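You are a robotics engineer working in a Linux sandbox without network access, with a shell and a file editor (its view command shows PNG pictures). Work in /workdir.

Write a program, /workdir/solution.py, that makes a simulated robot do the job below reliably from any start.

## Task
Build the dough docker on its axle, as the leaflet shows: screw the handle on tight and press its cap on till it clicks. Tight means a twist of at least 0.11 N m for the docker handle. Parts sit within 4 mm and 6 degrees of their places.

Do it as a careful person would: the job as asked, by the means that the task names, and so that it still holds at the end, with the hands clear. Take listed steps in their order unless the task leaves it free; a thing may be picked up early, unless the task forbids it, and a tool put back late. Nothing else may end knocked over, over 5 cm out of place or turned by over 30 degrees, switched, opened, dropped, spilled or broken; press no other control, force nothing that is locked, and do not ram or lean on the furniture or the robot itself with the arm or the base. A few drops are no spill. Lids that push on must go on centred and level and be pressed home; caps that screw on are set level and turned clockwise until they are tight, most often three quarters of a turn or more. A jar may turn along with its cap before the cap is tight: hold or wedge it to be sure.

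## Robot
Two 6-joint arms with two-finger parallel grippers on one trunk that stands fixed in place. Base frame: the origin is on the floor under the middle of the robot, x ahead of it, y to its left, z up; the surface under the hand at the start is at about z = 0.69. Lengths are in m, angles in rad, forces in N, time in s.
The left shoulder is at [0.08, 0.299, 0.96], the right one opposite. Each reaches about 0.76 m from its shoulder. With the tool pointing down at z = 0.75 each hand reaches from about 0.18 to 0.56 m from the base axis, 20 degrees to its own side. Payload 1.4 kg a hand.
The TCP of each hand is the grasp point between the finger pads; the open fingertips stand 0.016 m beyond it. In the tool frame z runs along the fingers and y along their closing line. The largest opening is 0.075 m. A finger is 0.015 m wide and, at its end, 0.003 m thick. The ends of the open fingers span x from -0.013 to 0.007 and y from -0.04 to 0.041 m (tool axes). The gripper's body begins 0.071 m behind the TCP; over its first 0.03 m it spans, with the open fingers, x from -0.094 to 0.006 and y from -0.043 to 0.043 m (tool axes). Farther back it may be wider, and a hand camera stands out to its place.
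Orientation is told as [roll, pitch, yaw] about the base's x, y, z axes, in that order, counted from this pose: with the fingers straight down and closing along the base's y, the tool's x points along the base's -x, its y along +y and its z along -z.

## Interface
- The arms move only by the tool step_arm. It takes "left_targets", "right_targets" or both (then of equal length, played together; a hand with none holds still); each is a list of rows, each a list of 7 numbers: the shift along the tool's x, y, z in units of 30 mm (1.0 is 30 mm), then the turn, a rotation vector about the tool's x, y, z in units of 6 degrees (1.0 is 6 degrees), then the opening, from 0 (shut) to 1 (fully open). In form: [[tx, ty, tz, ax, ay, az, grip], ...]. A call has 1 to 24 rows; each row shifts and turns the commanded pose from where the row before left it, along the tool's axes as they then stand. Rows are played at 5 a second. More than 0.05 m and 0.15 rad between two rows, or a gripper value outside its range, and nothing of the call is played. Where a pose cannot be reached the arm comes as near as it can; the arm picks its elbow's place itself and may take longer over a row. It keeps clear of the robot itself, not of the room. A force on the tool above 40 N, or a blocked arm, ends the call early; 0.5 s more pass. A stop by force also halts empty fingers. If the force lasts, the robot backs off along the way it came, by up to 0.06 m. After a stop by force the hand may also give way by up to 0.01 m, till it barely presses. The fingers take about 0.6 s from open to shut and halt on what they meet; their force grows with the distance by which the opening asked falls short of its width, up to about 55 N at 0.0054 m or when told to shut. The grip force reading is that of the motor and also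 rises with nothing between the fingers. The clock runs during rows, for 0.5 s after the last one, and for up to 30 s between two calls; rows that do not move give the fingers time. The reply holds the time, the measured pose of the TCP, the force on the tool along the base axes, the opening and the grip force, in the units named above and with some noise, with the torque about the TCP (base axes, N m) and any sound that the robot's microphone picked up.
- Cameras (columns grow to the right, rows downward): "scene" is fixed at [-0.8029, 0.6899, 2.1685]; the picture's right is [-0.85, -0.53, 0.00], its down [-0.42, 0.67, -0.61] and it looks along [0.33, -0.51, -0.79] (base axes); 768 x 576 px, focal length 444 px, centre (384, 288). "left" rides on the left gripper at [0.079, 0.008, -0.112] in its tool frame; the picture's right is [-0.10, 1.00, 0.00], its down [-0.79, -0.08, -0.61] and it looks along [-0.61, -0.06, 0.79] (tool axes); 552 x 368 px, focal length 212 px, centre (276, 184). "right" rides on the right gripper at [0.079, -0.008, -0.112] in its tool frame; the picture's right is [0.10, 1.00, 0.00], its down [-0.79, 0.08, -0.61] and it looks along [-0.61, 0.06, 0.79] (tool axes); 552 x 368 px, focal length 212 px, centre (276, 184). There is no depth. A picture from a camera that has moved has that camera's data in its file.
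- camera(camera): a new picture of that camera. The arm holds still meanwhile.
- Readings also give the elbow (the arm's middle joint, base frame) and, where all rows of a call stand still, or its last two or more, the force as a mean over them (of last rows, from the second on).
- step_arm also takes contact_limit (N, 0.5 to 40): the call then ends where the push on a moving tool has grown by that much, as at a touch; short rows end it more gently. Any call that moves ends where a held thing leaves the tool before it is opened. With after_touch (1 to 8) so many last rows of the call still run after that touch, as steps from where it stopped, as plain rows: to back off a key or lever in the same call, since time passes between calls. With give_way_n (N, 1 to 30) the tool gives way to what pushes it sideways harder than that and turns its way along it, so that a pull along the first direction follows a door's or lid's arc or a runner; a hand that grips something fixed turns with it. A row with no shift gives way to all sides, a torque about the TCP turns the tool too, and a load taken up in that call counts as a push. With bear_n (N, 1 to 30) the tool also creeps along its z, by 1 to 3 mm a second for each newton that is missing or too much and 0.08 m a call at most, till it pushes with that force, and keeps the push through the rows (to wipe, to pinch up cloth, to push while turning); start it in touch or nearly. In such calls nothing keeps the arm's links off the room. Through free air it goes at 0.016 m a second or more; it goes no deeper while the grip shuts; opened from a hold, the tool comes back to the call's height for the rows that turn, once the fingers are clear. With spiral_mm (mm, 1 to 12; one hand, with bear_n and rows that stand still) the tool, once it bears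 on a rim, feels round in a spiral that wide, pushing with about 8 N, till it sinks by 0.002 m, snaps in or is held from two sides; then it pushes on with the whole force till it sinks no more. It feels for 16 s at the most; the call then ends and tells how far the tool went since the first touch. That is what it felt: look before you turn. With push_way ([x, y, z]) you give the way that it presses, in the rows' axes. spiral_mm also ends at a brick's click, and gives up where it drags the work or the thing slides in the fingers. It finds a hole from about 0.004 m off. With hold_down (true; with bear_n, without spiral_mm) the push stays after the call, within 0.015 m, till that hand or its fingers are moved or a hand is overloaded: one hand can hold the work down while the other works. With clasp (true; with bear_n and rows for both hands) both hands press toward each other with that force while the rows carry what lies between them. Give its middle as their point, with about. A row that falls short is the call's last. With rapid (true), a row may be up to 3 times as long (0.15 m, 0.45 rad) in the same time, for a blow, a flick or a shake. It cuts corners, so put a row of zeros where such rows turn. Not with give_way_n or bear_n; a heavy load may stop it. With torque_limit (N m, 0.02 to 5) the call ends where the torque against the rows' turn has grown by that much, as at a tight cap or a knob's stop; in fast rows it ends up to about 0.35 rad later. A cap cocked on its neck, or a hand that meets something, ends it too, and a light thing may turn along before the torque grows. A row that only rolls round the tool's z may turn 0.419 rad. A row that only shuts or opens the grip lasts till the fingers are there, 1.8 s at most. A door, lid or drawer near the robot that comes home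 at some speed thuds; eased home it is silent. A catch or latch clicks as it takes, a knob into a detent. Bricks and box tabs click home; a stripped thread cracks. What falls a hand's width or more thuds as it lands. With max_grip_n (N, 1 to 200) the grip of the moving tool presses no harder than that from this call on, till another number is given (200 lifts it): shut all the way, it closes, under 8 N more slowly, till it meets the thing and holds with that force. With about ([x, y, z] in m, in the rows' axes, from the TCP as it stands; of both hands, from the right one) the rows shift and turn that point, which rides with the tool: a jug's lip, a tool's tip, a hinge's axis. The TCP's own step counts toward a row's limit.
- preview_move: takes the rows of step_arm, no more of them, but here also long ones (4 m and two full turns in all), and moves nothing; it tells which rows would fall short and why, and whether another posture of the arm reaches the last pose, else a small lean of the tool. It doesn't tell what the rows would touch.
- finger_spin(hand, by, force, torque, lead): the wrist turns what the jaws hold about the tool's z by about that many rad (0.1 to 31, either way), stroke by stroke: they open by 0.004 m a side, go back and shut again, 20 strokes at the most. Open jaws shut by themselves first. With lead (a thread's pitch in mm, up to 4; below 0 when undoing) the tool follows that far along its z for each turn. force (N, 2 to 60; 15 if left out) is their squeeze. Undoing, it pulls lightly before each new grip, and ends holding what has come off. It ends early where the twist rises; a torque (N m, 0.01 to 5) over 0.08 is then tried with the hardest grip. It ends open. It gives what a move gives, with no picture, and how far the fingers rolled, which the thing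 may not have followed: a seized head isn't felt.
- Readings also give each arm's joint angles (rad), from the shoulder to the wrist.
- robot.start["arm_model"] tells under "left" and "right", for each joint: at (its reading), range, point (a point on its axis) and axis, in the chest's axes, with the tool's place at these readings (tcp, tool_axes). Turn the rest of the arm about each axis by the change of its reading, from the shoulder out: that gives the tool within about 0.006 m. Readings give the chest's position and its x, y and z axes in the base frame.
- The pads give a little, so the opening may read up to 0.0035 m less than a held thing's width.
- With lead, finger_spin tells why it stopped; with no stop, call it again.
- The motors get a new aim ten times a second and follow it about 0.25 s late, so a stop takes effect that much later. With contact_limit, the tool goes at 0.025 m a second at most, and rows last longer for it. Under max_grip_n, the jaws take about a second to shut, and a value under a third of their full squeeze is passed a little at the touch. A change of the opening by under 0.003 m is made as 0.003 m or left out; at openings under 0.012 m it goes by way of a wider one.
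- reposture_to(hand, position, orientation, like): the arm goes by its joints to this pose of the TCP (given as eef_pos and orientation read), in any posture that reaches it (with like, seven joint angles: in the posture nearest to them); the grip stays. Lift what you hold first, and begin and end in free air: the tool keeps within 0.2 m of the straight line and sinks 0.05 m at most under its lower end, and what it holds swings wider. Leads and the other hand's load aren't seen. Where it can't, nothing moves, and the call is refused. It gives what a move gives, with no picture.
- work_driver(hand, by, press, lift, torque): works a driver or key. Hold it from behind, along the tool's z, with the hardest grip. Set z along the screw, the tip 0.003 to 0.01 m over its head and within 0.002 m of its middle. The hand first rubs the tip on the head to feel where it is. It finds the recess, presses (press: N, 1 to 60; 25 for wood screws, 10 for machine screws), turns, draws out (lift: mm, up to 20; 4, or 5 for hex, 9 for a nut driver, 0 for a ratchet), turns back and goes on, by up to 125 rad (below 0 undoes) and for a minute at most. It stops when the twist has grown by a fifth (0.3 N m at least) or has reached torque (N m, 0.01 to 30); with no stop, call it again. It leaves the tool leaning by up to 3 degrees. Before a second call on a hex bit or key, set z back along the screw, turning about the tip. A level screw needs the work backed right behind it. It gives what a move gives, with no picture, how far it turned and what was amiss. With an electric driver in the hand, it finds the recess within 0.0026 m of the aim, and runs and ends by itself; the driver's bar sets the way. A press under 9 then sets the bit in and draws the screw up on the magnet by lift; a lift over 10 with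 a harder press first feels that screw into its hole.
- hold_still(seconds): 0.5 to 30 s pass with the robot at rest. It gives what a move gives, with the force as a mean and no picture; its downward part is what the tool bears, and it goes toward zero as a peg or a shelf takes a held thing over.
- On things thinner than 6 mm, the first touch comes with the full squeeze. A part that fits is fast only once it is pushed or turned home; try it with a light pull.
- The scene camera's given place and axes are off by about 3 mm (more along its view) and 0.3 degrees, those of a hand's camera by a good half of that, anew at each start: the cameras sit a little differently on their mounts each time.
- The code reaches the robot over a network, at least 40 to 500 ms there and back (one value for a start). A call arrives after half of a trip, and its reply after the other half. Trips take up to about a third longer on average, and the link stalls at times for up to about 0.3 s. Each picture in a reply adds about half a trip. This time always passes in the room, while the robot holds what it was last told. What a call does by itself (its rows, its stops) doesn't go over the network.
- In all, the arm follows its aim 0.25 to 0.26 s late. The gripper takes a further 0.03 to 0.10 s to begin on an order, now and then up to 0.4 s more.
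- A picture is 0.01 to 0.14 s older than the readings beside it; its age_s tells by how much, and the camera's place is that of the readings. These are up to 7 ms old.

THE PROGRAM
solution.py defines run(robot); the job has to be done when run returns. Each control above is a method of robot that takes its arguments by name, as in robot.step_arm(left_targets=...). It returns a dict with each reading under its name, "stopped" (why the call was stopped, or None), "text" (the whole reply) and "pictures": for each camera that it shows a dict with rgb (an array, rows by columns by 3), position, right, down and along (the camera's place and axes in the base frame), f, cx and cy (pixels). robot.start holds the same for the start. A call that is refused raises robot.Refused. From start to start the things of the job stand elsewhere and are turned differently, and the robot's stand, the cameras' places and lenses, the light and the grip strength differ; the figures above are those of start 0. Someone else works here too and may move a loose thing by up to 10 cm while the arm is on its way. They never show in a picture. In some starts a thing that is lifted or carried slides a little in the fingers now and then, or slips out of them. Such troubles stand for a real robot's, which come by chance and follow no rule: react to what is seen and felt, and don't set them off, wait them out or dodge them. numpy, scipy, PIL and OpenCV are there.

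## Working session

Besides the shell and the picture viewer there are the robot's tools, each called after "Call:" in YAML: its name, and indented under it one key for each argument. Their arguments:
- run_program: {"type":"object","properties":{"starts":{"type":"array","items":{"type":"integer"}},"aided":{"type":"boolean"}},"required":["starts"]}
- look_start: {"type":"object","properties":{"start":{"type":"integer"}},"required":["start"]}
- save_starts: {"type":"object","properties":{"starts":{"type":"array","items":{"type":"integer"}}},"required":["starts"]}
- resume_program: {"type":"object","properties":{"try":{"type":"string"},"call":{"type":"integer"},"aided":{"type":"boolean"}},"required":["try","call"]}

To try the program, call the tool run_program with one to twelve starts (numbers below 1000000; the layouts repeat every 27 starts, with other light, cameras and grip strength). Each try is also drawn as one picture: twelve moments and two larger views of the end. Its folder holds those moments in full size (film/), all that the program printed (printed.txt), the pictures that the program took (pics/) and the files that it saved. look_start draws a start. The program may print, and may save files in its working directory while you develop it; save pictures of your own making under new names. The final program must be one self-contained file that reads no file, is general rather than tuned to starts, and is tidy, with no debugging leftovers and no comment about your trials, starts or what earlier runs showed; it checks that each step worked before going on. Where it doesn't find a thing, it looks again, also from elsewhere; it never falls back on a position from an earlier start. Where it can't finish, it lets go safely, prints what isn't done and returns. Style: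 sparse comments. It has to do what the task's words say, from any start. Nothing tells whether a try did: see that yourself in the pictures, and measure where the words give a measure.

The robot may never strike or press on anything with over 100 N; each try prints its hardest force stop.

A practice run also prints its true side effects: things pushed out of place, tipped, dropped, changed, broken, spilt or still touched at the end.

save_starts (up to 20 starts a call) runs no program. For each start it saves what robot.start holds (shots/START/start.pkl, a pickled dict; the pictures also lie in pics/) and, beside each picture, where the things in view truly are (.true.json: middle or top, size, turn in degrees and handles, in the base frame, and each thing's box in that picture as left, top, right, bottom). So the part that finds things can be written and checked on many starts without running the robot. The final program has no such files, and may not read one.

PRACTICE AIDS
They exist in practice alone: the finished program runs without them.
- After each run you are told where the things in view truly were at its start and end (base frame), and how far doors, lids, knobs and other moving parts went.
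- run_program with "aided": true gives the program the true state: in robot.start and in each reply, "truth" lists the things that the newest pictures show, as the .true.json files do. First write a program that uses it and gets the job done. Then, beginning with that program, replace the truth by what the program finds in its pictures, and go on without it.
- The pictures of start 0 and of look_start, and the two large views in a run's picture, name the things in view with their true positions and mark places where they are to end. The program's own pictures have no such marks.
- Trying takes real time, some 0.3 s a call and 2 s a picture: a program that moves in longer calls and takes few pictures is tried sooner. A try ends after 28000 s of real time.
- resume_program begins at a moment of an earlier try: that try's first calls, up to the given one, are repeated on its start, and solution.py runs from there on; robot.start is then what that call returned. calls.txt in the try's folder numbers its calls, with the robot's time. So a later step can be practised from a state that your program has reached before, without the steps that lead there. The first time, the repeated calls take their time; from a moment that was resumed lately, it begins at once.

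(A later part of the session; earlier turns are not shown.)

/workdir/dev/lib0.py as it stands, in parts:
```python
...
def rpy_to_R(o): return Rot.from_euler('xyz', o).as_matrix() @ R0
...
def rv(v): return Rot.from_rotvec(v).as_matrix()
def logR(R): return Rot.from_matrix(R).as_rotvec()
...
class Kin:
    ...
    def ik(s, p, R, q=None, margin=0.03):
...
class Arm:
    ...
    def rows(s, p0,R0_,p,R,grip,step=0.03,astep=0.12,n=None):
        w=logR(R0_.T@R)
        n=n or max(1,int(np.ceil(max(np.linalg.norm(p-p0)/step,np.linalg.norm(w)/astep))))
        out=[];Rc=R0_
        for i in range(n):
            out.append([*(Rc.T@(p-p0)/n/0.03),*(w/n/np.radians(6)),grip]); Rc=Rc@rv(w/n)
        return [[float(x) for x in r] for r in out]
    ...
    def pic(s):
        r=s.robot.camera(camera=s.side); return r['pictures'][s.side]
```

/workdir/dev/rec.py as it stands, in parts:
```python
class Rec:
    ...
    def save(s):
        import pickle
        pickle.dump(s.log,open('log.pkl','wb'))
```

```bash
cd /workdir/dev; python3 -c "import matplotlib; print(matplotlib.__version__)"; cat > /tmp/an1.py <<'E'
import sys; sys.path.insert(0,'/workdir/dev')
from lib0 import *
np.set_printoptions(linewidth=200,suppress=True,precision=1)
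for st in (0,1,3):
    log=pickle.load(open(f'/workdir/runs/005_start{st}/log.pkl','rb'))
    s=log[0][2]; K={k:Kin(s,k) for k in ('left','right')}
    if st==0: print(log[2][2]['text'])
    prev={}; rows={'left':[],'right':[]}
    for i,(n,kw,r) in enumerate(log):
        if n=='note':
            _,side,p,R=r; rr=log[i-1][2]
            q=np.array(rr[side+'_joint angles'])[[0,1,3,4,5,6]]
            pm=np.array(rr[side+'_eef_pos']);Rm=rpy_to_R(rr[side+'_orientation'])
            qm,_=K[side].ik(pm,Rm,q,0)
            qc,e=K[side].ik(p,R,q,0)
            if side in prev: rows[side].append(np.r_[qm-qc,qm-prev[side],qm-q,qm])
            prev[side]=qm
    for side in rows:
        A=np.array(rows[side])*1000
        print(st,side,'fk mismatch',A[:,12:18].mean(0),A[:,12:18].std(0))
        for lo,hi in ((4,15),(15,60),(60,5000)):
          o=''
          for j in range(6):
            for sg in (1,-1):
                m=(A[:,6+j]*sg>lo)&(A[:,6+j]*sg<=hi)
                o+=('%5.0f±%-3.0f'%(A[m,j].mean(),A[m,j].std()) if m.sum()>1 else '    -    ')
            o+='|'
          print('  %3d'%lo,o)
E
python3 /tmp/an1.py
```

```text
left hand would fall short: row 1 (row 1: joint 4 at its end (1 is at the shoulder); short by 0.185 m and 0.0 rad; no clear posture reaches the last pose from here)
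0 left fk mismatch [-0.2  0.   0.   0.   0.   0.2] [0.7 0.8 1.2 1.1 0.9 0.9]
    4    -6±2      6±2  |  -20±4     25±7  |  -13±6     21±8  |  -16±13    21±10 |  -13±10    15±3  |  -15±6     16±5  |
   15    -4±3      5±2  |  -20±6     24±4  |  -13±5     23±5  |  -21±11    20±15 |  -16±2     17±5  |  -22±2     21±4  |
   60    -5±3      5±3  |  -23±4     23±7  |  -15±8     22±6  |  -35±9     28±14 |  -27±8     29±6  |  -29±9     30±7  |
0 right fk mismatch [-0.2  0.4 -0.5  0.1  0.  -0.3] [0.7 1.2 1.8 1.3 0.9 0.9]
    4    -6±5      6±5  |  -21±8     44±1  |    6±40    48±89 |  -24±49   -12±61 |  -10±4     12±3  |  -12±5     15±3  |
   15    -6±4      7±2  |  -42±44    29±5  |   23±84    26±7  |  -26±14     1±63 |  -13±3     16±4  |  -20±4     18±3  |
   60    -7±4      1±16 |  -34±37    10±43 |    7±63    45±75 |  -55±64    11±55 |  -26±5     24±18 |  -26±7     26±11 |
1 left fk mismatch [-0.6 -0.2  0.1  0.  -0.2 -0.2] [0.7 0.9 1.4 1.2 1.  0.8]
    4    -5±3      7±3  |  -29±8     25±4  |    0±4     34±8  |  -21±13     5±8  |  -11±7     14±4  |  -15±4     12±5  |
   15    -6±3      7±3  |  -24±6     12±20 |   -5±8     27±7  |  -21±15    17±18 |  -13±4     14±4  |  -19±3     14±6  |
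   60    -6±3      7±3  |  -24±4     20±8  |  -11±9     25±8  |  -38±9     26±19 |  -24±7     26±6  |  -27±13    29±6  |
1 right fk mismatch [ 0.3  1.1 -1.5  0.5  0.1  0.1] [0.7 1.  1.6 1.3 0.8 0.9]
    4    -8±2      5±2  |  -15±6     18±8  |  -25±7     11±8  |  -11±11    18±14 |  -10±3     16±3  |  -16±12    18±4  |
   15    -5±3      5±2  |  -17±5     31±12 |  -20±7     17±7  |  -17±10    22±17 |  -12±3     20±3  |  -19±5     20±4  |
   60    -5±4      6±3  |  -22±6     25±7  |  -18±9     17±9  |  -34±14    34±12 |  -28±5     32±4  |  -28±7     30±6  |
3 left fk mismatch [-0.3  0.1 -0.  -0.1 -0.  -0.2] [0.7 0.8 1.3 1.2 0.9 0.9]
    4    -6±2      8±3  |  -17±4     32±9  |  -20±4     18±5  |  -10±8     15±12 |   -9±11    20±4  |   -8±5     11±6  |
   15    -4±2      8±2  |  -20±5     28±5  |  -15±4     18±3  |  -19±9     21±6  |  -15±4     19±4  |  -17±3     17±6  |
   60    -4±2      8±3  |  -21±4     25±8  |  -17±4     19±6  |  -33±11    26±13 |  -27±7     32±4  |  -24±7     27±7  |
3 right fk mismatch [ 0.1  0.2  0.2 -0.2 -0.   0.2] [0.7 1.  1.5 1.3 0.8 0.9]
    4    -7±3      4±3  |  -17±12    30±14 |   26±93    12±19 |   -5±15    17±15 |  -11±4     14±3  |  -13±6     13±12 |
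   15    -7±3      7±2  |  -34±45    30±10 |    5±67    18±5  |  -21±14     1±63 |  -15±3     16±5  |  -20±4     19±3  |
   60    -7±2      0±13 |  -34±38    10±40 |    2±65    38±76 |  -57±65    15±59 |  -27±5     25±17 |  -28±5     28±9  |Traceback (most recent call last):
  File "<string>", line 1, in <module>
    import matplotlib; print(matplotlib.__version__)
    ^^^^^^^^^^^^^^^^^
ModuleNotFoundError: No module named 'matplotlib'
```

```bash
cd /workdir; python3 - <<'E'
from PIL import Image
P='runs/004_start0/pics/'
def c(f,u,v,r=50):
    return Image.open(P+f).convert('RGB').rotate(180).crop((u-r,v-r,u+r,v+r)).resize((400,400),Image.BICUBIC)
ims=[c('006_left.png',289,280),c('003_left.png',271,218),c('019_left.png',280,255),c('016_left.png',320,275),
c('028_right.png',271,242),c('026_right.png',163,192),c('014_left.png',450,325),c('034_right.png',268,283,60)]
W=Image.new('RGB',(1600,800))
for i,m in enumerate(ims): W.paste(m,((i%4)*400,(i//4)*400))
W.save('/tmp/a.png')
E
```

```text
Traceback (most recent call last):
  File "<stdin>", line 6, in <module>
  File "<stdin>", line 4, in c
FileNotFoundError: [Errno 2] No such file or directory: 'runs/004_start0/pics/026_right.png'
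```

View /tmp/a.png

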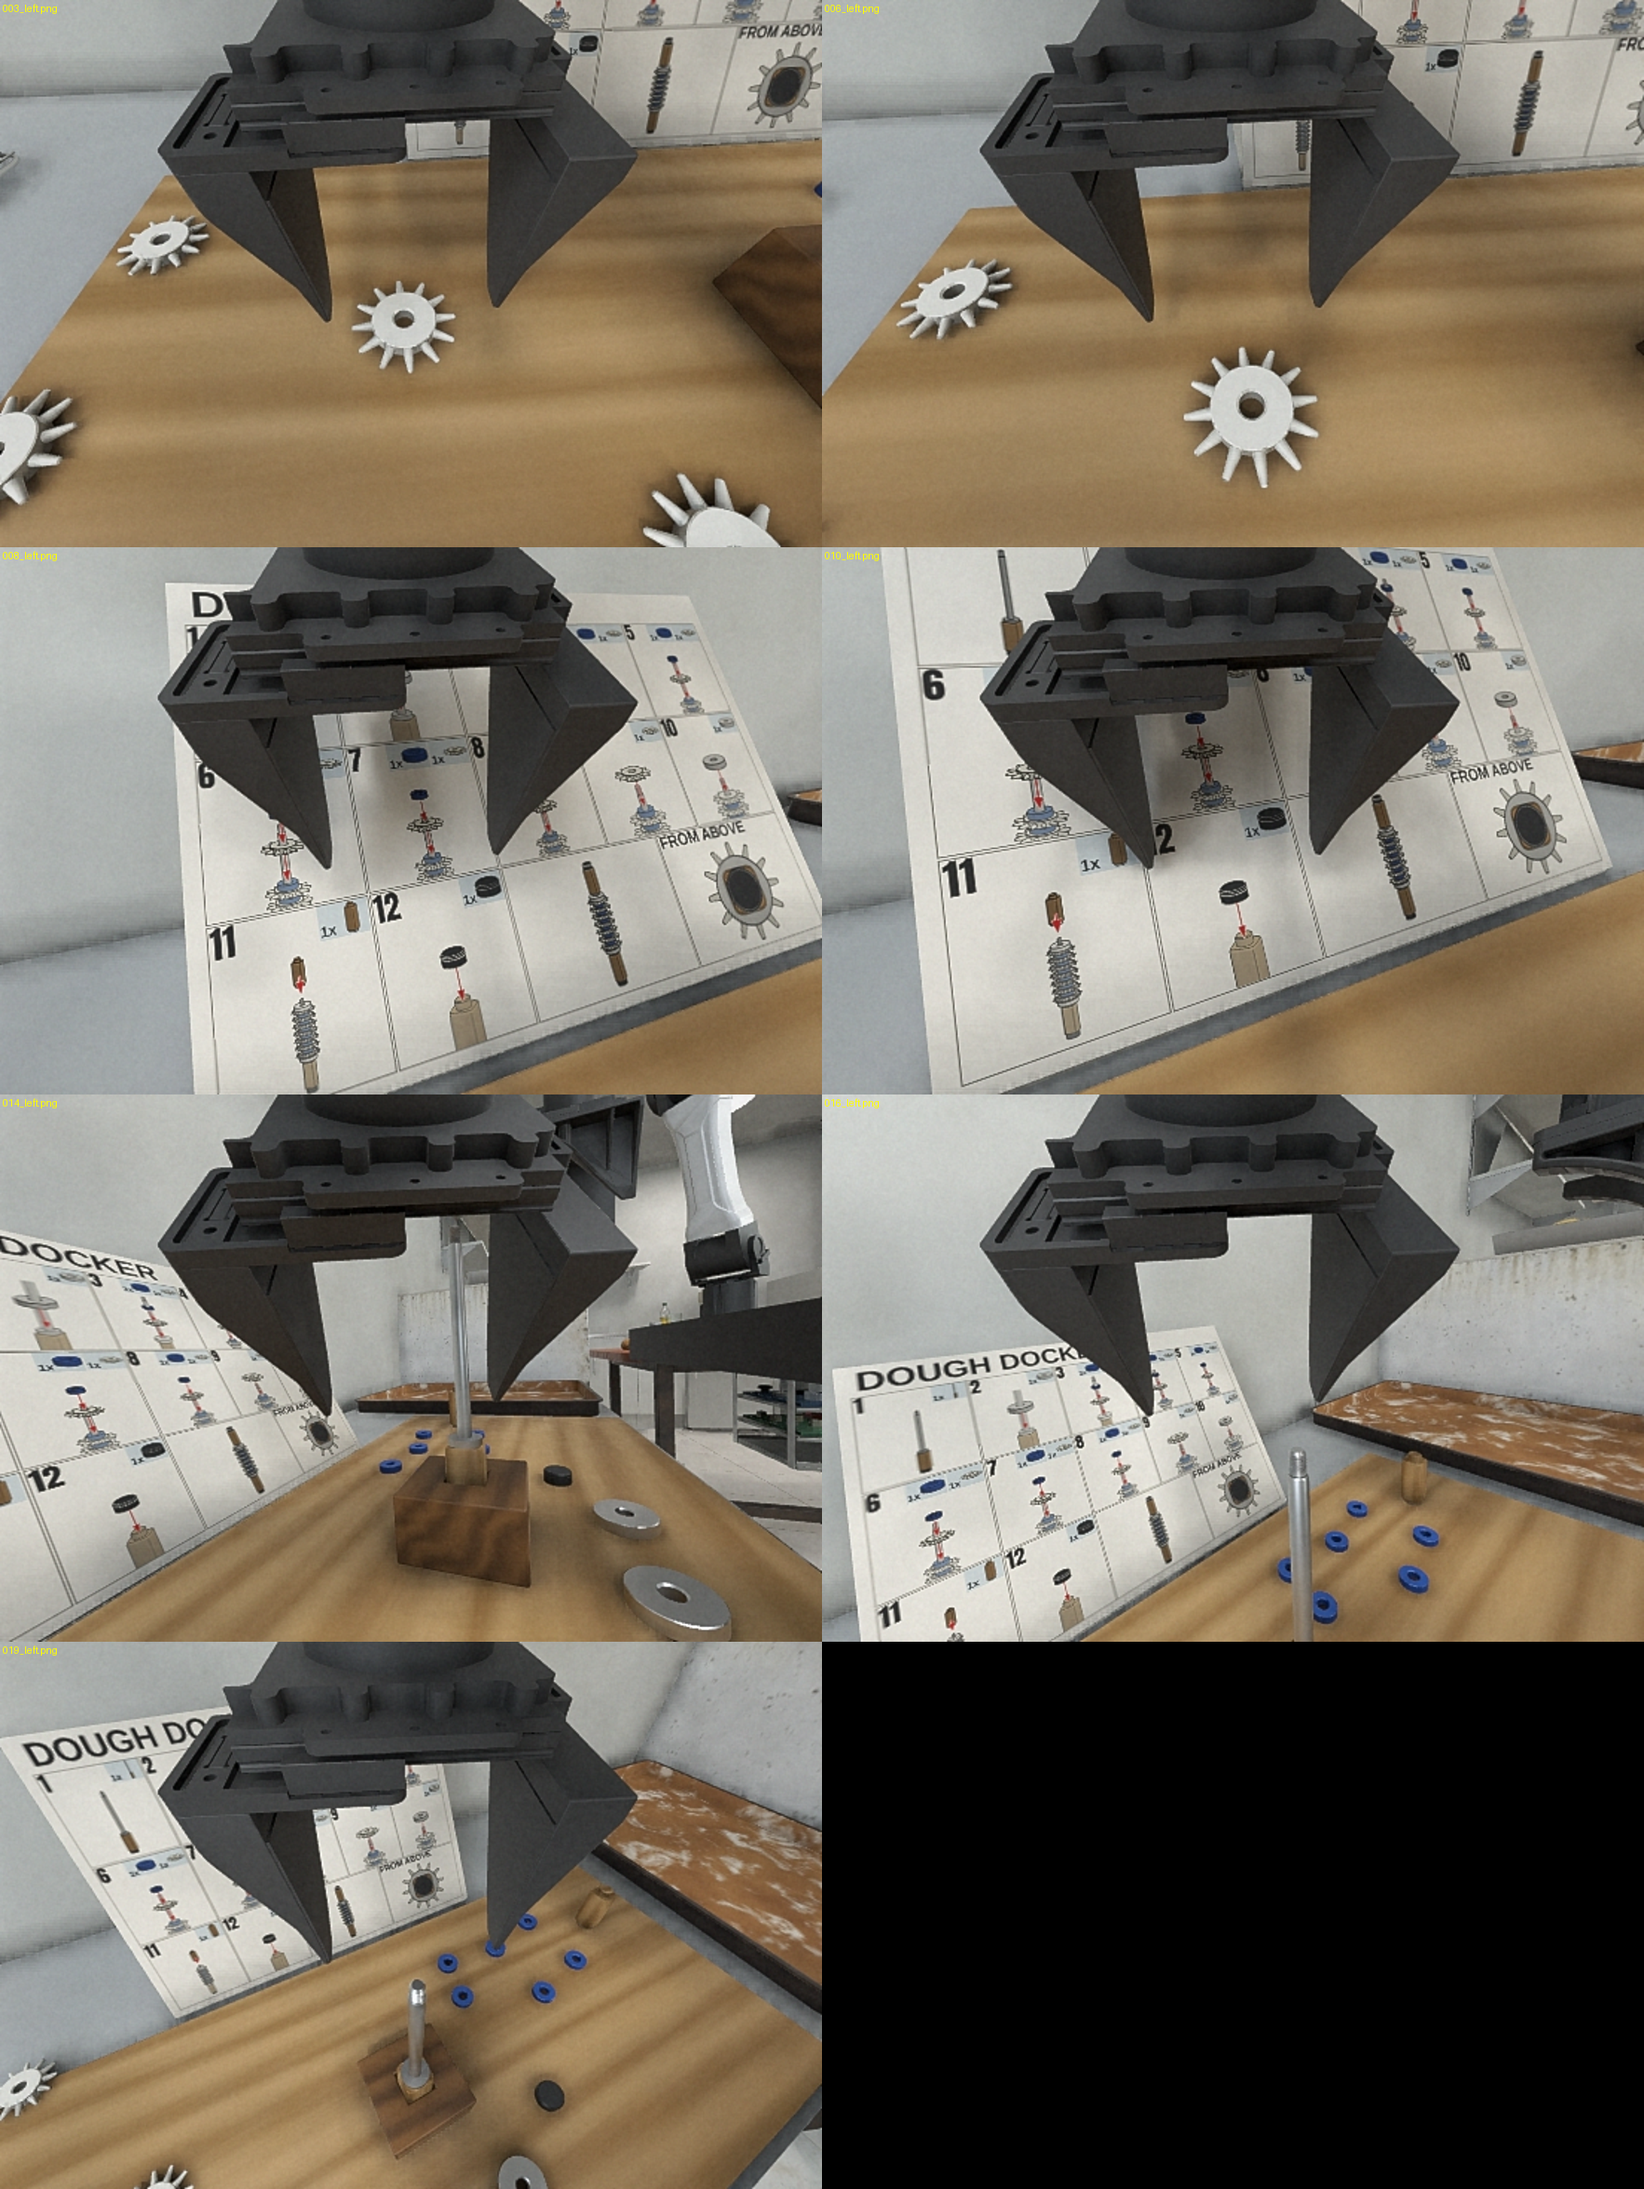

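```bash
cd /workdir; rm -f /tmp/*.png; ls runs/004_start0/pics/*right.png; python3 - <<'E'
from PIL import Image
import glob
P='runs/004_start0/pics/'
R=sorted(f.split('/')[-1] for f in glob.glob(P+'*right.png'))
def c(f,u,v,r=50):
    return Image.open(P+f).convert('RGB').rotate(180).crop((u-r,v-r,u+r,v+r)).resize((350,350),Image.BICUBIC)
ims=[c('006_left.png',289,280),c('003_left.png',271,218),c('019_left.png',280,255),c('016_left.png',320,275),
c(R[3],271,242),c(R[2],163,192),c('014_left.png',450,325),c(R[5],268,283,60)]
W=Image.new('RGB',(1400,700))
for i,m in enumerate(ims): W.paste(m,((i%4)*350,(i//4)*350))
W.save('/tmp/z1.png')
E
```

```text
runs/004_start0/pics/000_right.png
runs/004_start0/pics/022_right.png
runs/004_start0/pics/025_right.png
runs/004_start0/pics/028_right.png
runs/004_start0/pics/032_right.png
runs/004_start0/pics/034_right.png
runs/004_start0/pics/038_right.png
runs/004_start0/pics/040_right.png
```

View /tmp/z1.png

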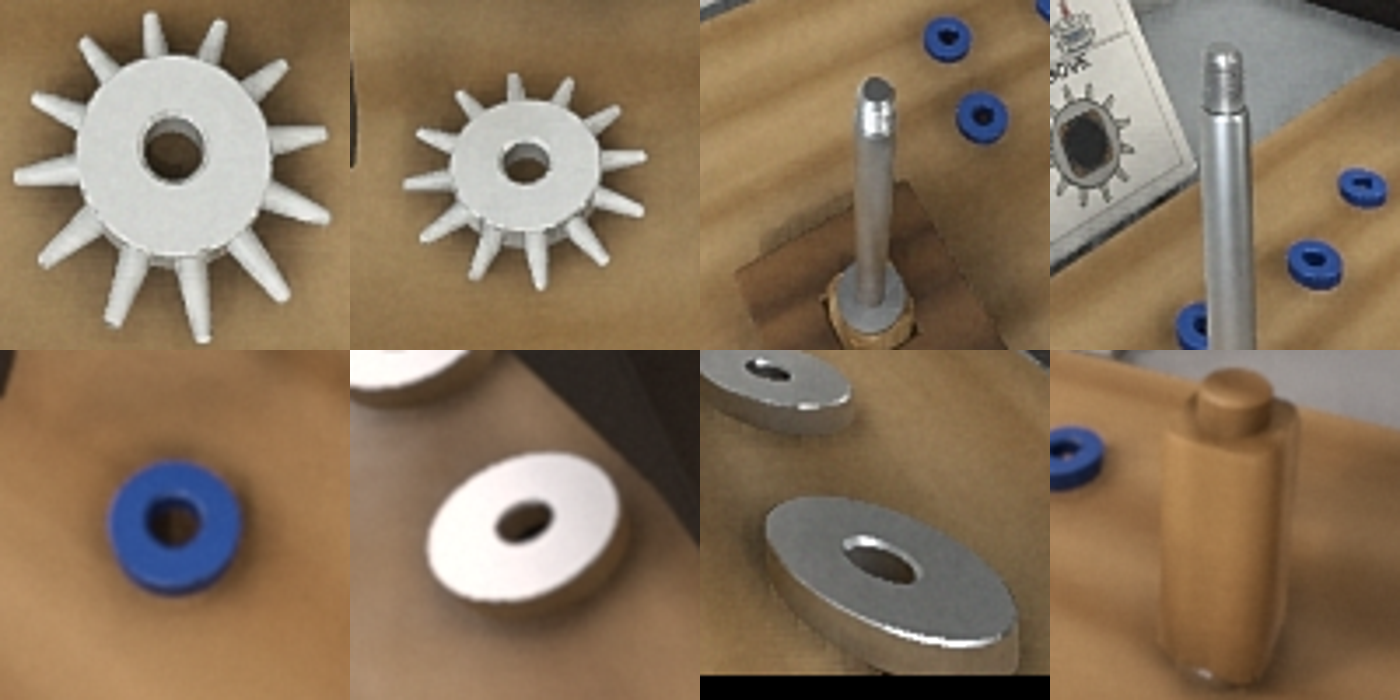

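```bash
cd /workdir; python3 - <<'E'
import json,pickle
from PIL import Image
ims=[]
for s in range(27):
    seen=set()
    for c in ['left','right','scene']:
        t=json.load(open(f'shots/{s}/pics/000_{c}.true.json'))['things']
        for x in t:
            if (x['tilt']!=0 or abs(x['foot_top_z'][0]-0.702)>0.0011) and str(x['centre']) not in seen:
                seen.add(str(x['centre'])); print(s,c,x)
                b=x['box'];u=(b[0]+b[2])//2;v=(b[1]+b[3])//2
                ims.append(Image.open(f'shots/{s}/pics/000_{c}.png').convert('RGB').crop((u-50,v-50,u+50,v+50)).resize((300,300),Image.BICUBIC))
W=Image.new('RGB',(300*len(ims),300))
for i,m in enumerate(ims): W.paste(m,(i*300,0))
W.save('/tmp/z2.png')
import numpy as np
for s in range(27):
    d={}
    for c in ['left','right','scene']:
        for x in json.load(open(f'shots/{s}/pics/000_{c}.true.json'))['things']: d[str(x['centre'])]=x
    f=max((x['centre'] for x in d.values() if x['name']=='end flange'),key=lambda c:c[1]); ax=np.array([f[0]+.1,f[1]-.035])
    Wl=np.array([x['centre'][:2] for x in d.values() if x['name']=='pin wheel'])
    S=np.array([x['centre'][:2] for x in d.values() if x['name']=='spacer ring'])
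    st=pickle.load(open(f'shots/{s}/start.pkl','rb'))
    print(s,ax.round(3),'wheel rel x',(Wl-ax)[:,0].min().round(3),(Wl-ax)[:,0].max().round(3),'ymax',(Wl-ax)[:,1].max().round(3),'near',(Wl-ax)[np.argmin(np.linalg.norm(Wl-ax,axis=1))].round(3),'sp',(S-ax)[np.argmin(np.linalg.norm(S-ax,axis=1))].round(3),'reach',np.linalg.norm(Wl-[.06,.3],axis=1).min().round(2),np.linalg.norm(Wl-[.06,.3],axis=1).max().round(2),st['pictures']['left']['f'],st['pictures']['right']['f'])
E
```

```text
8 left {'name': 'pin wheel', 'centre': [0.564, 0.419, 0.701], 'size': [0.056, 0.056, 0.009], 'yaw': -125.0, 'tilt': 22, 'foot_top_z': [0.683, 0.72], 'box': [359, 173, 380, 184]}
10 left {'name': 'pin wheel', 'centre': [0.664, 0.301, 0.701], 'size': [0.056, 0.056, 0.009], 'yaw': 109.0, 'tilt': 21, 'foot_top_z': [0.684, 0.718]}Traceback (most recent call last):
  File "<stdin>", line 11, in <module>
KeyError: 'box'
```

View /tmp/z2.png

```text
The path /tmp/z2.png does not exist. Please provide a valid path.
```

```bash
cd /workdir; python3 - <<'E'
import json,pickle
import numpy as np
for s in range(27):
    d={}
    for c in ['left','right','scene']:
        for x in json.load(open(f'shots/{s}/pics/000_{c}.true.json'))['things']: d[str(x['centre'])]=x
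    f=max((x['centre'] for x in d.values() if x['name']=='end flange'),key=lambda c:c[1]); ax=np.array([f[0]+.1,f[1]-.035])
    Wl=np.array([x['centre'][:2] for x in d.values() if x['name']=='pin wheel'])
    S=np.array([x['centre'][:2] for x in d.values() if x['name']=='spacer ring'])
    st=pickle.load(open(f'shots/{s}/start.pkl','rb'))
    print(s,ax.round(3),'relx',(Wl-ax)[:,0].min().round(3),(Wl-ax)[:,0].max().round(3),'ymax',(Wl-ax)[:,1].max().round(3),'near',(Wl-ax)[np.argmin(np.linalg.norm(Wl-ax,axis=1))].round(3),'sp',(S-ax)[np.argmin(np.linalg.norm(S-ax,axis=1))].round(3),'reach',np.linalg.norm(Wl-[.06,.3],axis=1).min().round(2),np.linalg.norm(Wl-[.06,.3],axis=1).max().round(2),st['pictures']['left']['f'],[(x['centre'],x['tilt']) for x in d.values() if x['tilt']])
E
```

```text
0 [0.404 0.14 ] relx -0.116 0.193 ymax 0.398 near [-0.076  0.119] sp [ 0.067 -0.1  ] reach 0.23 0.57 212.1 []
1 [0.454 0.04 ] relx -0.068 0.179 ymax 0.352 near [-0.021  0.104] sp [-0.019 -0.137] reach 0.33 0.58 212.1 []
2 [0.454 0.04 ] relx -0.171 0.118 ymax 0.383 near [0.118 0.075] sp [ 0.062 -0.101] reach 0.26 0.54 212.1 []
3 [0.454 0.14 ] relx -0.106 0.167 ymax 0.37 near [0.047 0.108] sp [ 0.039 -0.078] reach 0.31 0.56 212.1 []
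4 [ 0.454 -0.01 ] relx -0.161 0.19 ymax 0.359 near [0.12  0.078] sp [ 0.007 -0.122] reach 0.3 0.59 212.1 []
5 [0.404 0.14 ] relx -0.088 0.16 ymax 0.412 near [0.02  0.096] sp [-0.031 -0.112] reach 0.26 0.5 212.1 []
6 [0.504 0.14 ] relx -0.08 0.173 ymax 0.396 near [0.044 0.086] sp [-0.022 -0.119] reach 0.38 0.64 212.1 []
7 [0.454 0.04 ] relx -0.128 0.119 ymax 0.341 near [0.001 0.103] sp [ 0.084 -0.06 ] reach 0.27 0.55 212.1 []
8 [0.354 0.14 ] relx -0.103 0.21 ymax 0.393 near [0.016 0.074] sp [-0.008 -0.136] reach 0.2 0.52 212.1 [([0.564, 0.419, 0.701], 22)]
9 [0.404 0.14 ] relx -0.109 0.188 ymax 0.393 near [-0.065  0.119] sp [ 0.085 -0.05 ] reach 0.24 0.55 212.1 []
10 [ 0.454 -0.01 ] relx -0.168 0.21 ymax 0.344 near [-0.059  0.144] sp [ 0.035 -0.072] reach 0.27 0.6 212.1 [([0.664, 0.301, 0.701], 21)]
11 [0.404 0.14 ] relx -0.092 0.189 ymax 0.375 near [0.042 0.074] sp [ 0.025 -0.139] reach 0.26 0.57 212.1 []
12 [0.354 0.19 ] relx -0.154 0.169 ymax 0.357 near [0.127 0.151] sp [ 0.043 -0.122] reach 0.15 0.51 212.1 []
13 [0.504 0.09 ] relx -0.164 0.12 ymax 0.383 near [0.028 0.116] sp [-0.016 -0.084] reach 0.3 0.59 212.1 []
14 [0.454 0.04 ] relx -0.093 0.138 ymax 0.335 near [-0.008  0.13 ] sp [ 0.015 -0.137] reach 0.31 0.55 212.1 []
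15 [0.454 0.09 ] relx -0.103 0.182 ymax 0.407 near [0.139 0.085] sp [ 0.071 -0.062] reach 0.3 0.58 212.1 []
16 [0.454 0.09 ] relx -0.11 0.188 ymax 0.365 near [-0.03   0.102] sp [-0.003 -0.074] reach 0.29 0.6 212.1 []
17 [0.454 0.09 ] relx -0.155 0.15 ymax 0.314 near [0.032 0.097] sp [ 0.076 -0.002] reach 0.25 0.55 212.1 []
18 [0.404 0.14 ] relx -0.063 0.188 ymax 0.356 near [-0.059  0.129] sp [ 0.039 -0.083] reach 0.29 0.55 212.1 []
19 [0.354 0.14 ] relx -0.11 0.187 ymax 0.398 near [0.143 0.069] sp [ 0.053 -0.145] reach 0.19 0.49 212.1 []
20 [0.404 0.14 ] relx -0.168 0.184 ymax 0.4 near [-0.028  0.1  ] sp [-0.008 -0.106] reach 0.18 0.57 212.1 []
21 [ 0.454 -0.01 ] relx -0.156 0.199 ymax 0.407 near [0.089 0.057] sp [-0.032 -0.082] reach 0.3 0.59 212.1 [([0.653, 0.312, 0.705], 30)]
22 [0.454 0.04 ] relx -0.125 0.146 ymax 0.314 near [0.146 0.107] sp [ 0.067 -0.095] reach 0.29 0.56 212.1 []
23 [0.454 0.14 ] relx -0.109 0.14 ymax 0.416 near [0.104 0.088] sp [ 0.035 -0.115] reach 0.3 0.58 212.1 []
24 [0.404 0.14 ] relx -0.112 0.146 ymax 0.365 near [0.026 0.111] sp [ 0.001 -0.135] reach 0.25 0.53 212.1 []
25 [0.404 0.14 ] relx -0.106 0.158 ymax 0.405 near [-0.022  0.088] sp [ 0.042 -0.08 ] reach 0.26 0.53 212.1 []
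26 [0.454 0.14 ] relx -0.114 0.178 ymax 0.41 near [0.026 0.125] sp [ 0.058 -0.012] reach 0.28 0.61 212.1 []
```

```bash
cd /workdir/dev; cat > vis0.py <<'E'
import numpy as np, cv2
from scipy.optimize import least_squares
from lib0 import rv, logR
SHAPES = {'wheel': (0.0165, 0.0055, 0.009), 'spacer': (0.0125, 0.0055, 0.008), 'flange': (0.0195, 0.0055, 0.009), 'cap': (0.013, 0, 0.012)}
class Pic:
    def __init__(s,c):
        s.rgb=c['rgb'].astype(np.float32); s.f=c['f']; s.c=np.array([c['cx'],c['cy']])-0.5
        s.R=np.array([c['right'],c['down'],c['along']]).T; u,_,v=np.linalg.svd(s.R); s.R=u@v; s.p=np.array(c['position'],float)
        s.free=np.ones(s.rgb.shape[:2],bool)
    def px(s,P):
        X=(np.asarray(P)-s.p)@s.R; return s.c+s.f*X[...,:2]/np.maximum(X[...,2:],1e-3)
    def rays(s,uv):
        uv=(np.asarray(uv,float)-s.c)/s.f
        return np.concatenate([uv,np.ones_like(uv[...,:1])],-1)@s.R.T
    def hit(s,uv,z):
        d=s.rays(uv); return s.p+d*((z-s.p[2])/d[...,2:])
def soft(f,blur):
    gy,gx=np.gradient(f)
    return 0.5+0.5*np.tanh(0.85*f/(np.hypot(gx,gy)+1e-9)/blur)
def layers(shape,pins,o,d,spin,blur):
    R,r,h=shape[:3]
    s=d[...,0]/d[...,2]+1j*d[...,1]/d[...,2]; c=o[0]+1j*o[1]
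    m=c-o[2]*s; a=m+s*h/2; b=m-s*h/2
    t=np.clip(((a*np.conj(a-b)).real)/(np.abs(a-b)**2+1e-12),0,1)
    A,B=np.abs(a),np.abs(b)
    top=soft(R-A,blur); sil=np.maximum(soft(R-np.abs(a+t*(b-a)),blur),top)
    side=sil-top; out=[]
    shade=np.exp(-np.maximum(B-R,0)/0.006)
    if pins:
        ang=np.round((np.angle(m)-spin)/(np.pi/6))*(np.pi/6)+spin
        e=np.exp(-1j*ang); w=m*e; k=(s*e).imag
        lat=np.abs(w.imag)/np.sqrt(1+k*k); rho=w.real-(s*e).real*k*w.imag/(1+k*k)
        f=np.minimum(0.001+(0.028-rho)*0.12-lat,0.028-rho)
        px=np.abs(np.gradient(m,axis=1))
        pin=(0.5+0.5*np.tanh(0.85*f/px/blur))*(1-top)*(1-side*(1-soft(np.abs(m)-R,blur)))
        out.append(pin); side=side*(1-pin); sil=top+side+pin
    if r:
        hole=soft(r-A,blur); floor=np.minimum(hole,soft(r-B,blur))
        out+=[floor,hole-floor]; top=top-hole
    return [top,side]+out,1-sil,shade
def fit(pic,kind,P,up=np.eye(3),mode='plane',shape=None,spin=None,blur=0.9,ret=False):
    shape=np.array(shape or SHAPES[kind]); pins=kind=='wheel'
    Ro=(0.028 if pins else shape[0])+0.005
    th=np.linspace(0,2*np.pi,24)
    ring=np.array([[Ro*np.cos(t),Ro*np.sin(t),z] for t in th for z in(-0.007,0.007)])@up.T+P
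    uv=pic.px(ring); H,W=pic.free.shape
    lo=np.maximum(np.floor(uv.min(0)-2),0).astype(int); hi=np.minimum(np.ceil(uv.max(0)+2),[W-1,H-1]).astype(int)
    if (hi-lo<6).any(): return None
    U,V=np.meshgrid(np.arange(lo[0],hi[0]+1),np.arange(lo[1],hi[1]+1))
    m=np.zeros(U.shape,np.uint8); cv2.fillConvexPoly(m,cv2.convexHull(np.round(uv-lo).astype(np.int32)),1); m=cv2.dilate(m,np.ones((3,3),np.uint8))>0
    m&=pic.free[V,U]
    if m.sum()<50: return None
    I=pic.rgb[V,U][m]; D=pic.rays(np.stack([U,V],-1)); x=(U-U.mean())/U.shape[1]; y=(V-V.mean())/U.shape[0]
    def model(v):
        Q=P+v[:3]*1e-3 if mode!='plane' else P+up[:,:2]@v[:2]*1e-3
        Rr=up@rv([v[5]*.05,v[6]*.05,0]) if mode=='tilt' else up
        sh=shape+v[5:8]*1e-3 if mode=='size' else shape
        if mode=='size': Q=P+up[:,:2]@v[:2]*1e-3
        L,bg,shade=layers(sh,pins,(pic.p-Q)@Rr,D@Rr,v[3]*0.05,blur*np.exp(v[4]*.3))
        A=np.stack([l[m] for l in L+[bg,bg*x,bg*y,bg*shade]],1)
        C=np.linalg.solve(A.T@A+1e-3*np.eye(A.shape[1]),A.T@I)
        return (A@C-I).ravel(),Q,Rr,C,A
    v=np.zeros(8)
    if pins:
        c=[np.square(model(np.r_[0,0,0,k*1.745,v[4:]])[0]).sum() for k in range(6)]; v[3]=np.argmin(c)*1.745
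    act=[0,1,4]+[3]*pins+{'plane':[],'free':[2],'tilt':[2,5,6],'size':[5,6,7]}[mode]
    def res(w):
        v[act]=w; return np.r_[model(v)[0],v[4]*10]
    s=least_squares(res,v[act].copy(),loss='soft_l1',f_scale=15,diff_step=None,max_nfev=15,xtol=1e-3,ftol=1e-4)
    v[act]=s.x; e,Q,Rr,C,A=model(v)
    o=dict(P=Q,R=Rr,v=v,q=e.std()/np.sqrt(I.var(0).mean()),C=C,blur=blur*np.exp(v[4]*.3),uv=pic.px(Q))
    if ret:
        im=pic.rgb[V,U].copy(); sy=im.copy(); sy[m]=A@C; o['img']=np.hstack([im,sy])
    return o
def blobs(pic,z=0.702):
    L=np.log(cv2.GaussianBlur(pic.rgb,(0,0),0.8)+8); c=L[...,0]-L[...,2]
    wood=np.median(c[c>0.35]); out=[]
    n,lab,st,cen=cv2.connectedComponentsWithStats(((c<wood*0.45)).astype(np.uint8))
    for i in range(1,n):
        if st[i,4]<20 or st[i,4]>9000: continue
        x,y,w,h=st[i,:4]
        if x==0 or y==0 or x+w==552 or y+h==368: continue
        m=lab==i; uv=cen[i]; d=pic.rays(uv)
        if d[2]>-0.3: continue
        P=pic.hit(uv,z+0.0045); depth=(P-pic.p)@pic.R[:,2]
        area=st[i,4]*(depth/pic.f)**2/abs(d[2])*1e6
        cc=np.median(c[m]); lum=np.median(pic.rgb[m].mean(1))
        k=None
        if cc<-0.5 and 300<area<1200: k='spacer'
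        elif abs(cc)<0.35 and 750<area<2600 and lum>80:
            hull=cv2.contourArea(cv2.convexHull(np.argwhere(m)[:,::-1].astype(np.int32)))*(depth/pic.f)**2/abs(d[2])*1e6
            k='wheel' if hull>1.15*area else 'flange'
        elif abs(cc)<0.35 and 400<area<1200 and lum<80: k='cap'
        if k: out.append((k,P,uv))
    return out
E
cat > /tmp/an2.py <<'E'
import sys,time; sys.path.insert(0,'/workdir/dev')
from lib0 import *
from vis0 import *
from scipy.optimize import least_squares
np.set_printoptions(linewidth=200,suppress=True,precision=2)
NM={'pin wheel':'wheel','spacer ring':'spacer','end flange':'flange','handle cap':'cap'}
def pnp(pic,P,uv,prior=1):
    p0,R0_=pic.p.copy(),pic.R.copy()
    def res(v):
        pic.p=p0+v[:3]; pic.R=rv(v[3:])@R0_
        return np.r_[(pic.px(P)-uv).ravel(),v[:3]/0.03*prior,v[3:]/0.15*prior]
    s=least_squares(res,np.zeros(6),loss='soft_l1',x_scale=0.01); r=res(s.x); return r[:-6].reshape(-1,2)
if __name__=='__main__':
  for st in (0,1,3):
    log=pickle.load(open(f'/workdir/runs/005_start{st}/log.pkl','rb'))
    T={}
    for n,kw,r in log:
        if n!='note':
            for t in r.get('truth',[]):
                if t['name'] in NM: T[str(t['centre'])]=(NM[t['name']],np.array(t['centre'][:2]+[0.702+SHAPES[NM[t['name']]][2]/2]))
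    T=list(T.values()); out=[]; last=None; sizes={}
    for i,(n,kw,r) in enumerate(log):
        if n=='step_arm': last=r
        if n!='camera': continue
        side=kw['camera']; pic=Pic(r['pictures'][side]); nom=(pic.p.copy(),pic.R.copy())
        M=[]
        for k,P,uv in blobs(pic):
            d=[np.linalg.norm(P-Q) if kk==k else 9 for kk,Q in T]; j=int(np.argmin(d))
            if d[j]<0.035: M.append((j,uv))
        if len(M)<3: continue
        pnp(pic,np.array([T[j][1] for j,_ in M]),np.array([u for _,u in M]))
        F=[]
        for j,uv in M:
            o=fit(pic,T[j][0],pic.hit(uv,T[j][1][2]))
            if o and o['q']<0.4: F.append((j,o['uv'],o['q']))
        if len(F)<3: continue
        e=pnp(pic,np.array([T[j][1] for j,*_ in F]),np.array([f[1] for f in F]),0.3)
        for j,uv,q in F:
            if len(F)>3 and np.linalg.norm(T[j][1]-pic.p)<0.3:
                o=fit(pic,T[j][0],pic.hit(uv,T[j][1][2]),mode='size'); sizes.setdefault(T[j][0],[]).append(np.r_[np.array(SHAPES[T[j][0]])*1e3+o['v'][5:8],o['q'],o['blur']])
        if st==0: print(st,i,side,len(F),'rms %.2f'%e.std(),(pic.p-nom[0])*1e3,np.degrees(logR(nom[1].T@pic.R)))
        out.append((i,side,nom,last,[(j,uv) for j,uv,q in F],(pic.p,pic.R)))
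    for k,v in sizes.items(): print(k,len(v),np.median(v,0),np.std(v,0))
    pickle.dump((T,out),open(f'/tmp/obs{st}.pkl','wb'))
E
time python3 /tmp/an2.py
```

```text
0 22 left 3 rms 0.01 [-5.23 -0.12 -3.49] [-2.01  1.43 -0.13]
0 145 left 3 rms 0.01 [-3.71  0.66 -2.69] [-2.04  1.33  0.03]
0 154 left 3 rms 0.00 [-1.71 -0.12 -1.65] [-1.88  0.4  -1.  ]
0 214 left 4 rms 0.05 [-2.11  0.16 -1.3 ] [-1.76  1.37 -0.07]
0 267 right 4 rms 0.03 [-6.05 -2.16 -0.51] [-0.74 -0.8   0.85]
0 270 right 6 rms 0.06 [-3.36 -0.71 -2.46] [-0.65 -0.86  0.77]
0 273 right 9 rms 0.11 [-4.27 -1.96 -1.78] [ 0.13 -1.01  0.7 ]
0 276 right 8 rms 0.11 [-3.81 -0.68 -1.09] [ 0.02 -0.9   0.5 ]
0 327 right 4 rms 0.07 [-3.4  -3.52 -0.62] [-0.05 -0.87  0.9 ]
0 330 right 8 rms 0.11 [-3.14 -4.33 -0.88] [ 0.44 -1.    0.36]
0 333 right 6 rms 0.06 [-5.73 -2.8  -1.74] [-0.27 -0.74  0.26]
0 336 right 6 rms 0.08 [-3.98  0.77  0.58] [-0.46 -0.44  0.53]
0 341 right 7 rms 0.06 [-4.48  1.16  0.71] [-0.36 -0.51  0.53]
0 346 right 7 rms 0.06 [-3.78  1.1  -0.16] [-0.4  -0.43  0.57]
0 351 right 7 rms 0.07 [-4.15 -0.28  0.35] [-0.38 -0.77  0.72]
0 356 right 6 rms 0.06 [-3.63  1.07  0.24] [-0.3  -0.51  0.74]
0 361 right 7 rms 0.03 [-4.17  0.45 -0.69] [ 0.05 -0.8   0.69]
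0 366 right 6 rms 0.05 [-3.73  0.76  0.63] [-0.38 -0.61  0.66]
0 371 right 6 rms 0.05 [-3.5  -0.27  0.03] [-0.36 -0.72  1.01]
0 376 right 7 rms 0.07 [-4.    0.69  1.15] [-0.31 -0.55  0.53]
0 381 right 7 rms 0.05 [-3.4   0.2  -0.25] [-0.16 -0.47  0.66]
0 386 right 7 rms 0.07 [-2.68  0.25  0.26] [-0.36 -0.58  0.56]
0 391 right 7 rms 0.04 [-3.45  0.75 -0.16] [-0.29 -0.72  0.54]
0 396 right 7 rms 0.04 [-3.37 -0.43  0.37] [-0.27 -0.57  0.77]
0 399 right 9 rms 0.09 [-3.56 -2.12 -1.17] [-0.05 -0.82  0.56]
0 402 right 6 rms 0.11 [-5.84 -2.68 -1.92] [-0.41 -0.81  0.42]
0 405 right 8 rms 0.12 [-2.06 -1.27 -2.35] [-0.58 -0.27  0.56]
0 408 right 5 rms 0.06 [-2.97 -1.71  0.78] [ 0.2  -0.83  0.58]
0 459 right 4 rms 0.04 [-5.11  2.43 -0.84] [-0.23 -0.88  0.31]
0 462 right 4 rms 0.13 [-7.16 -2.56 -3.31] [-1.16 -0.64  0.72]
0 465 right 8 rms 0.11 [-3.62 -0.99 -0.38] [ 0.13 -0.61  0.42]
0 468 right 5 rms 0.06 [-2.69  1.3  -1.42] [-0.37 -0.88  0.51]
0 523 left 6 rms 0.06 [-2.11 -1.1  -1.73] [-1.89  0.73 -0.17]
0 588 left 6 rms 0.05 [-3.62 -1.94 -2.3 ] [-2.15  0.94 -0.04]
0 653 left 6 rms 0.04 [-3.34 -2.83 -2.39] [-2.14  0.67 -0.04]
0 718 left 6 rms 0.05 [-4.04 -3.11 -2.04] [-2.1   0.79  0.07]
spacer 15 [12.9   5.18  4.73  0.19  1.11] [0.12 0.17 1.37 0.03 0.12]
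cap 3 [12.18 -0.13  9.73  0.13  0.79] [0.06 5.19 0.23 0.01 0.03]
wheel 12 [17.11  5.46  7.9   0.25  0.49] [0.11 0.08 0.8  0.02 0.04]
spacer 8 [12.93  5.28  5.5   0.21  0.84] [0.08 0.17 0.46 0.03 0.08]
wheel 3 [17.13  5.45  7.05  0.22  0.52] [0.1  0.04 0.12 0.02 0.01]
flange 1 [20.38  5.27  5.55  0.32  0.37] [0. 0. 0. 0. 0.]
spacer 7 [13.    5.4   5.04  0.17  0.85] [0.07 0.09 1.21 0.03 0.13]
real	0m20.636s
user	0m30.279s
sys	0m0.503s
```

```bash
cd /workdir/dev; cat > /tmp/an3.py <<'E'
import sys,time; sys.path.insert(0,'/workdir/dev')
from lib0 import *
from vis0 import *
from PIL import Image
log=pickle.load(open(f'/workdir/runs/005_start1/log.pkl','rb'))
ims=[];fs=[]
for i,(n,kw,r) in enumerate(log):
    if n=='camera' and len(ims)<4:
        pic=Pic(r['pictures']['left']); im=r['pictures']['left']['rgb'].copy()
        for k,P,uv in blobs(pic):
            t=time.time(); o=fit(pic,k,P,ret=True)
            print(i,k,P.round(3),o['q'].round(2),o['v'].round(1),round(time.time()-t,2))
            cv2.putText(im,k[:2],tuple(uv.astype(int)),0,0.4,(255,0,0))
            if len(fs)<8: fs.append(cv2.resize(np.clip(o['img'],0,255).astype(np.uint8),(276,138),interpolation=cv2.INTER_CUBIC))
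        ims.append(im)
while len(fs)<8: fs.append(fs[0]*0)
Image.fromarray(np.vstack([np.hstack(ims[:2]),np.hstack(ims[2:]),np.hstack(fs[:4]),np.hstack(fs[4:])])).save('/tmp/z3.png')
E
python3 /tmp/an3.py
```

```text
13 wheel [0.487 0.273 0.706] 0.37 [ 1.1  0.7  0.   0.4 -0.7  0.   0.   0. ] 0.05
13 wheel [0.425 0.389 0.706] 0.29 [ 1.2  0.9  0.   4.1 -1.   0.   0.   0. ] 0.04
13 wheel [0.615 0.254 0.706] 0.51 [1.1 0.1 0.  0.8 0.1 0.  0.  0. ] 0.04
16 wheel [0.385 0.271 0.706] 0.27 [ 1.   0.4  0.   6.4 -1.9  0.   0.   0. ] 0.04
16 wheel [0.429 0.15  0.706] 0.36 [ 1.   0.1  0.   3.  -1.6  0.   0.   0. ] 0.06
16 wheel [0.424 0.383 0.706] 0.27 [ 1.   0.1  0.   3.8 -1.4  0.   0.   0. ] 0.05
16 wheel [0.587 0.101 0.706] 0.48 [ 0.5 -0.3  0.  -0.6 -1.3  0.   0.   0. ] 0.04
19 wheel [0.428 0.38  0.706] 0.28 [ 1.5  0.2  0.   4.1 -1.4  0.   0.   0. ] 0.06
19 wheel [0.489 0.266 0.706] 0.27 [ 1.2  0.3  0.   0.6 -1.5  0.   0.   0. ] 0.05
19 wheel [0.591 0.104 0.706] 0.44 [ 1.2 -0.1  0.  -0.4 -1.3  0.   0.   0. ] 0.04
22 wheel [0.431 0.371 0.706] 0.32 [ 1.2 -0.9  0.   4.1 -1.2  0.   0.   0. ] 0.05
22 wheel [0.394 0.259 0.706] 0.27 [ 0.9 -0.7  0.   6.7 -1.8  0.   0.   0. ] 0.04
22 flange [0.358 0.068 0.706] 0.43 [ 0.1  3.7  0.   0.  -3.2  0.   0.   0. ] 0.03
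22 flange [ 0.356 -0.014  0.706] 0.59 [ 0.6 -0.4  0.   0.   2.4  0.   0.   0. ] 0.02
22 cap [ 0.413 -0.066  0.706] 0.31 [ 0.2  1.8  0.   0.  -2.   0.   0.   0. ] 0.01
22 spacer [ 0.437 -0.114  0.706] 0.29 [-0.1  1.3  0.   0.  -0.7  0.   0.   0. ] 0.01
22 flange [0.603 0.086 0.706] 0.65 [ 0.2 -0.6  0.   0.  -2.3  0.   0.   0. ] 0.01
22 spacer [ 0.483 -0.176  0.706] 0.37 [-0.7  1.6  0.   0.  -0.7  0.   0.   0. ] 0.01
22 flange [ 0.539 -0.869  0.706] 0.56 [ 3.6 -8.7  0.   0.   3.8  0.   0.   0. ] 0.02
```

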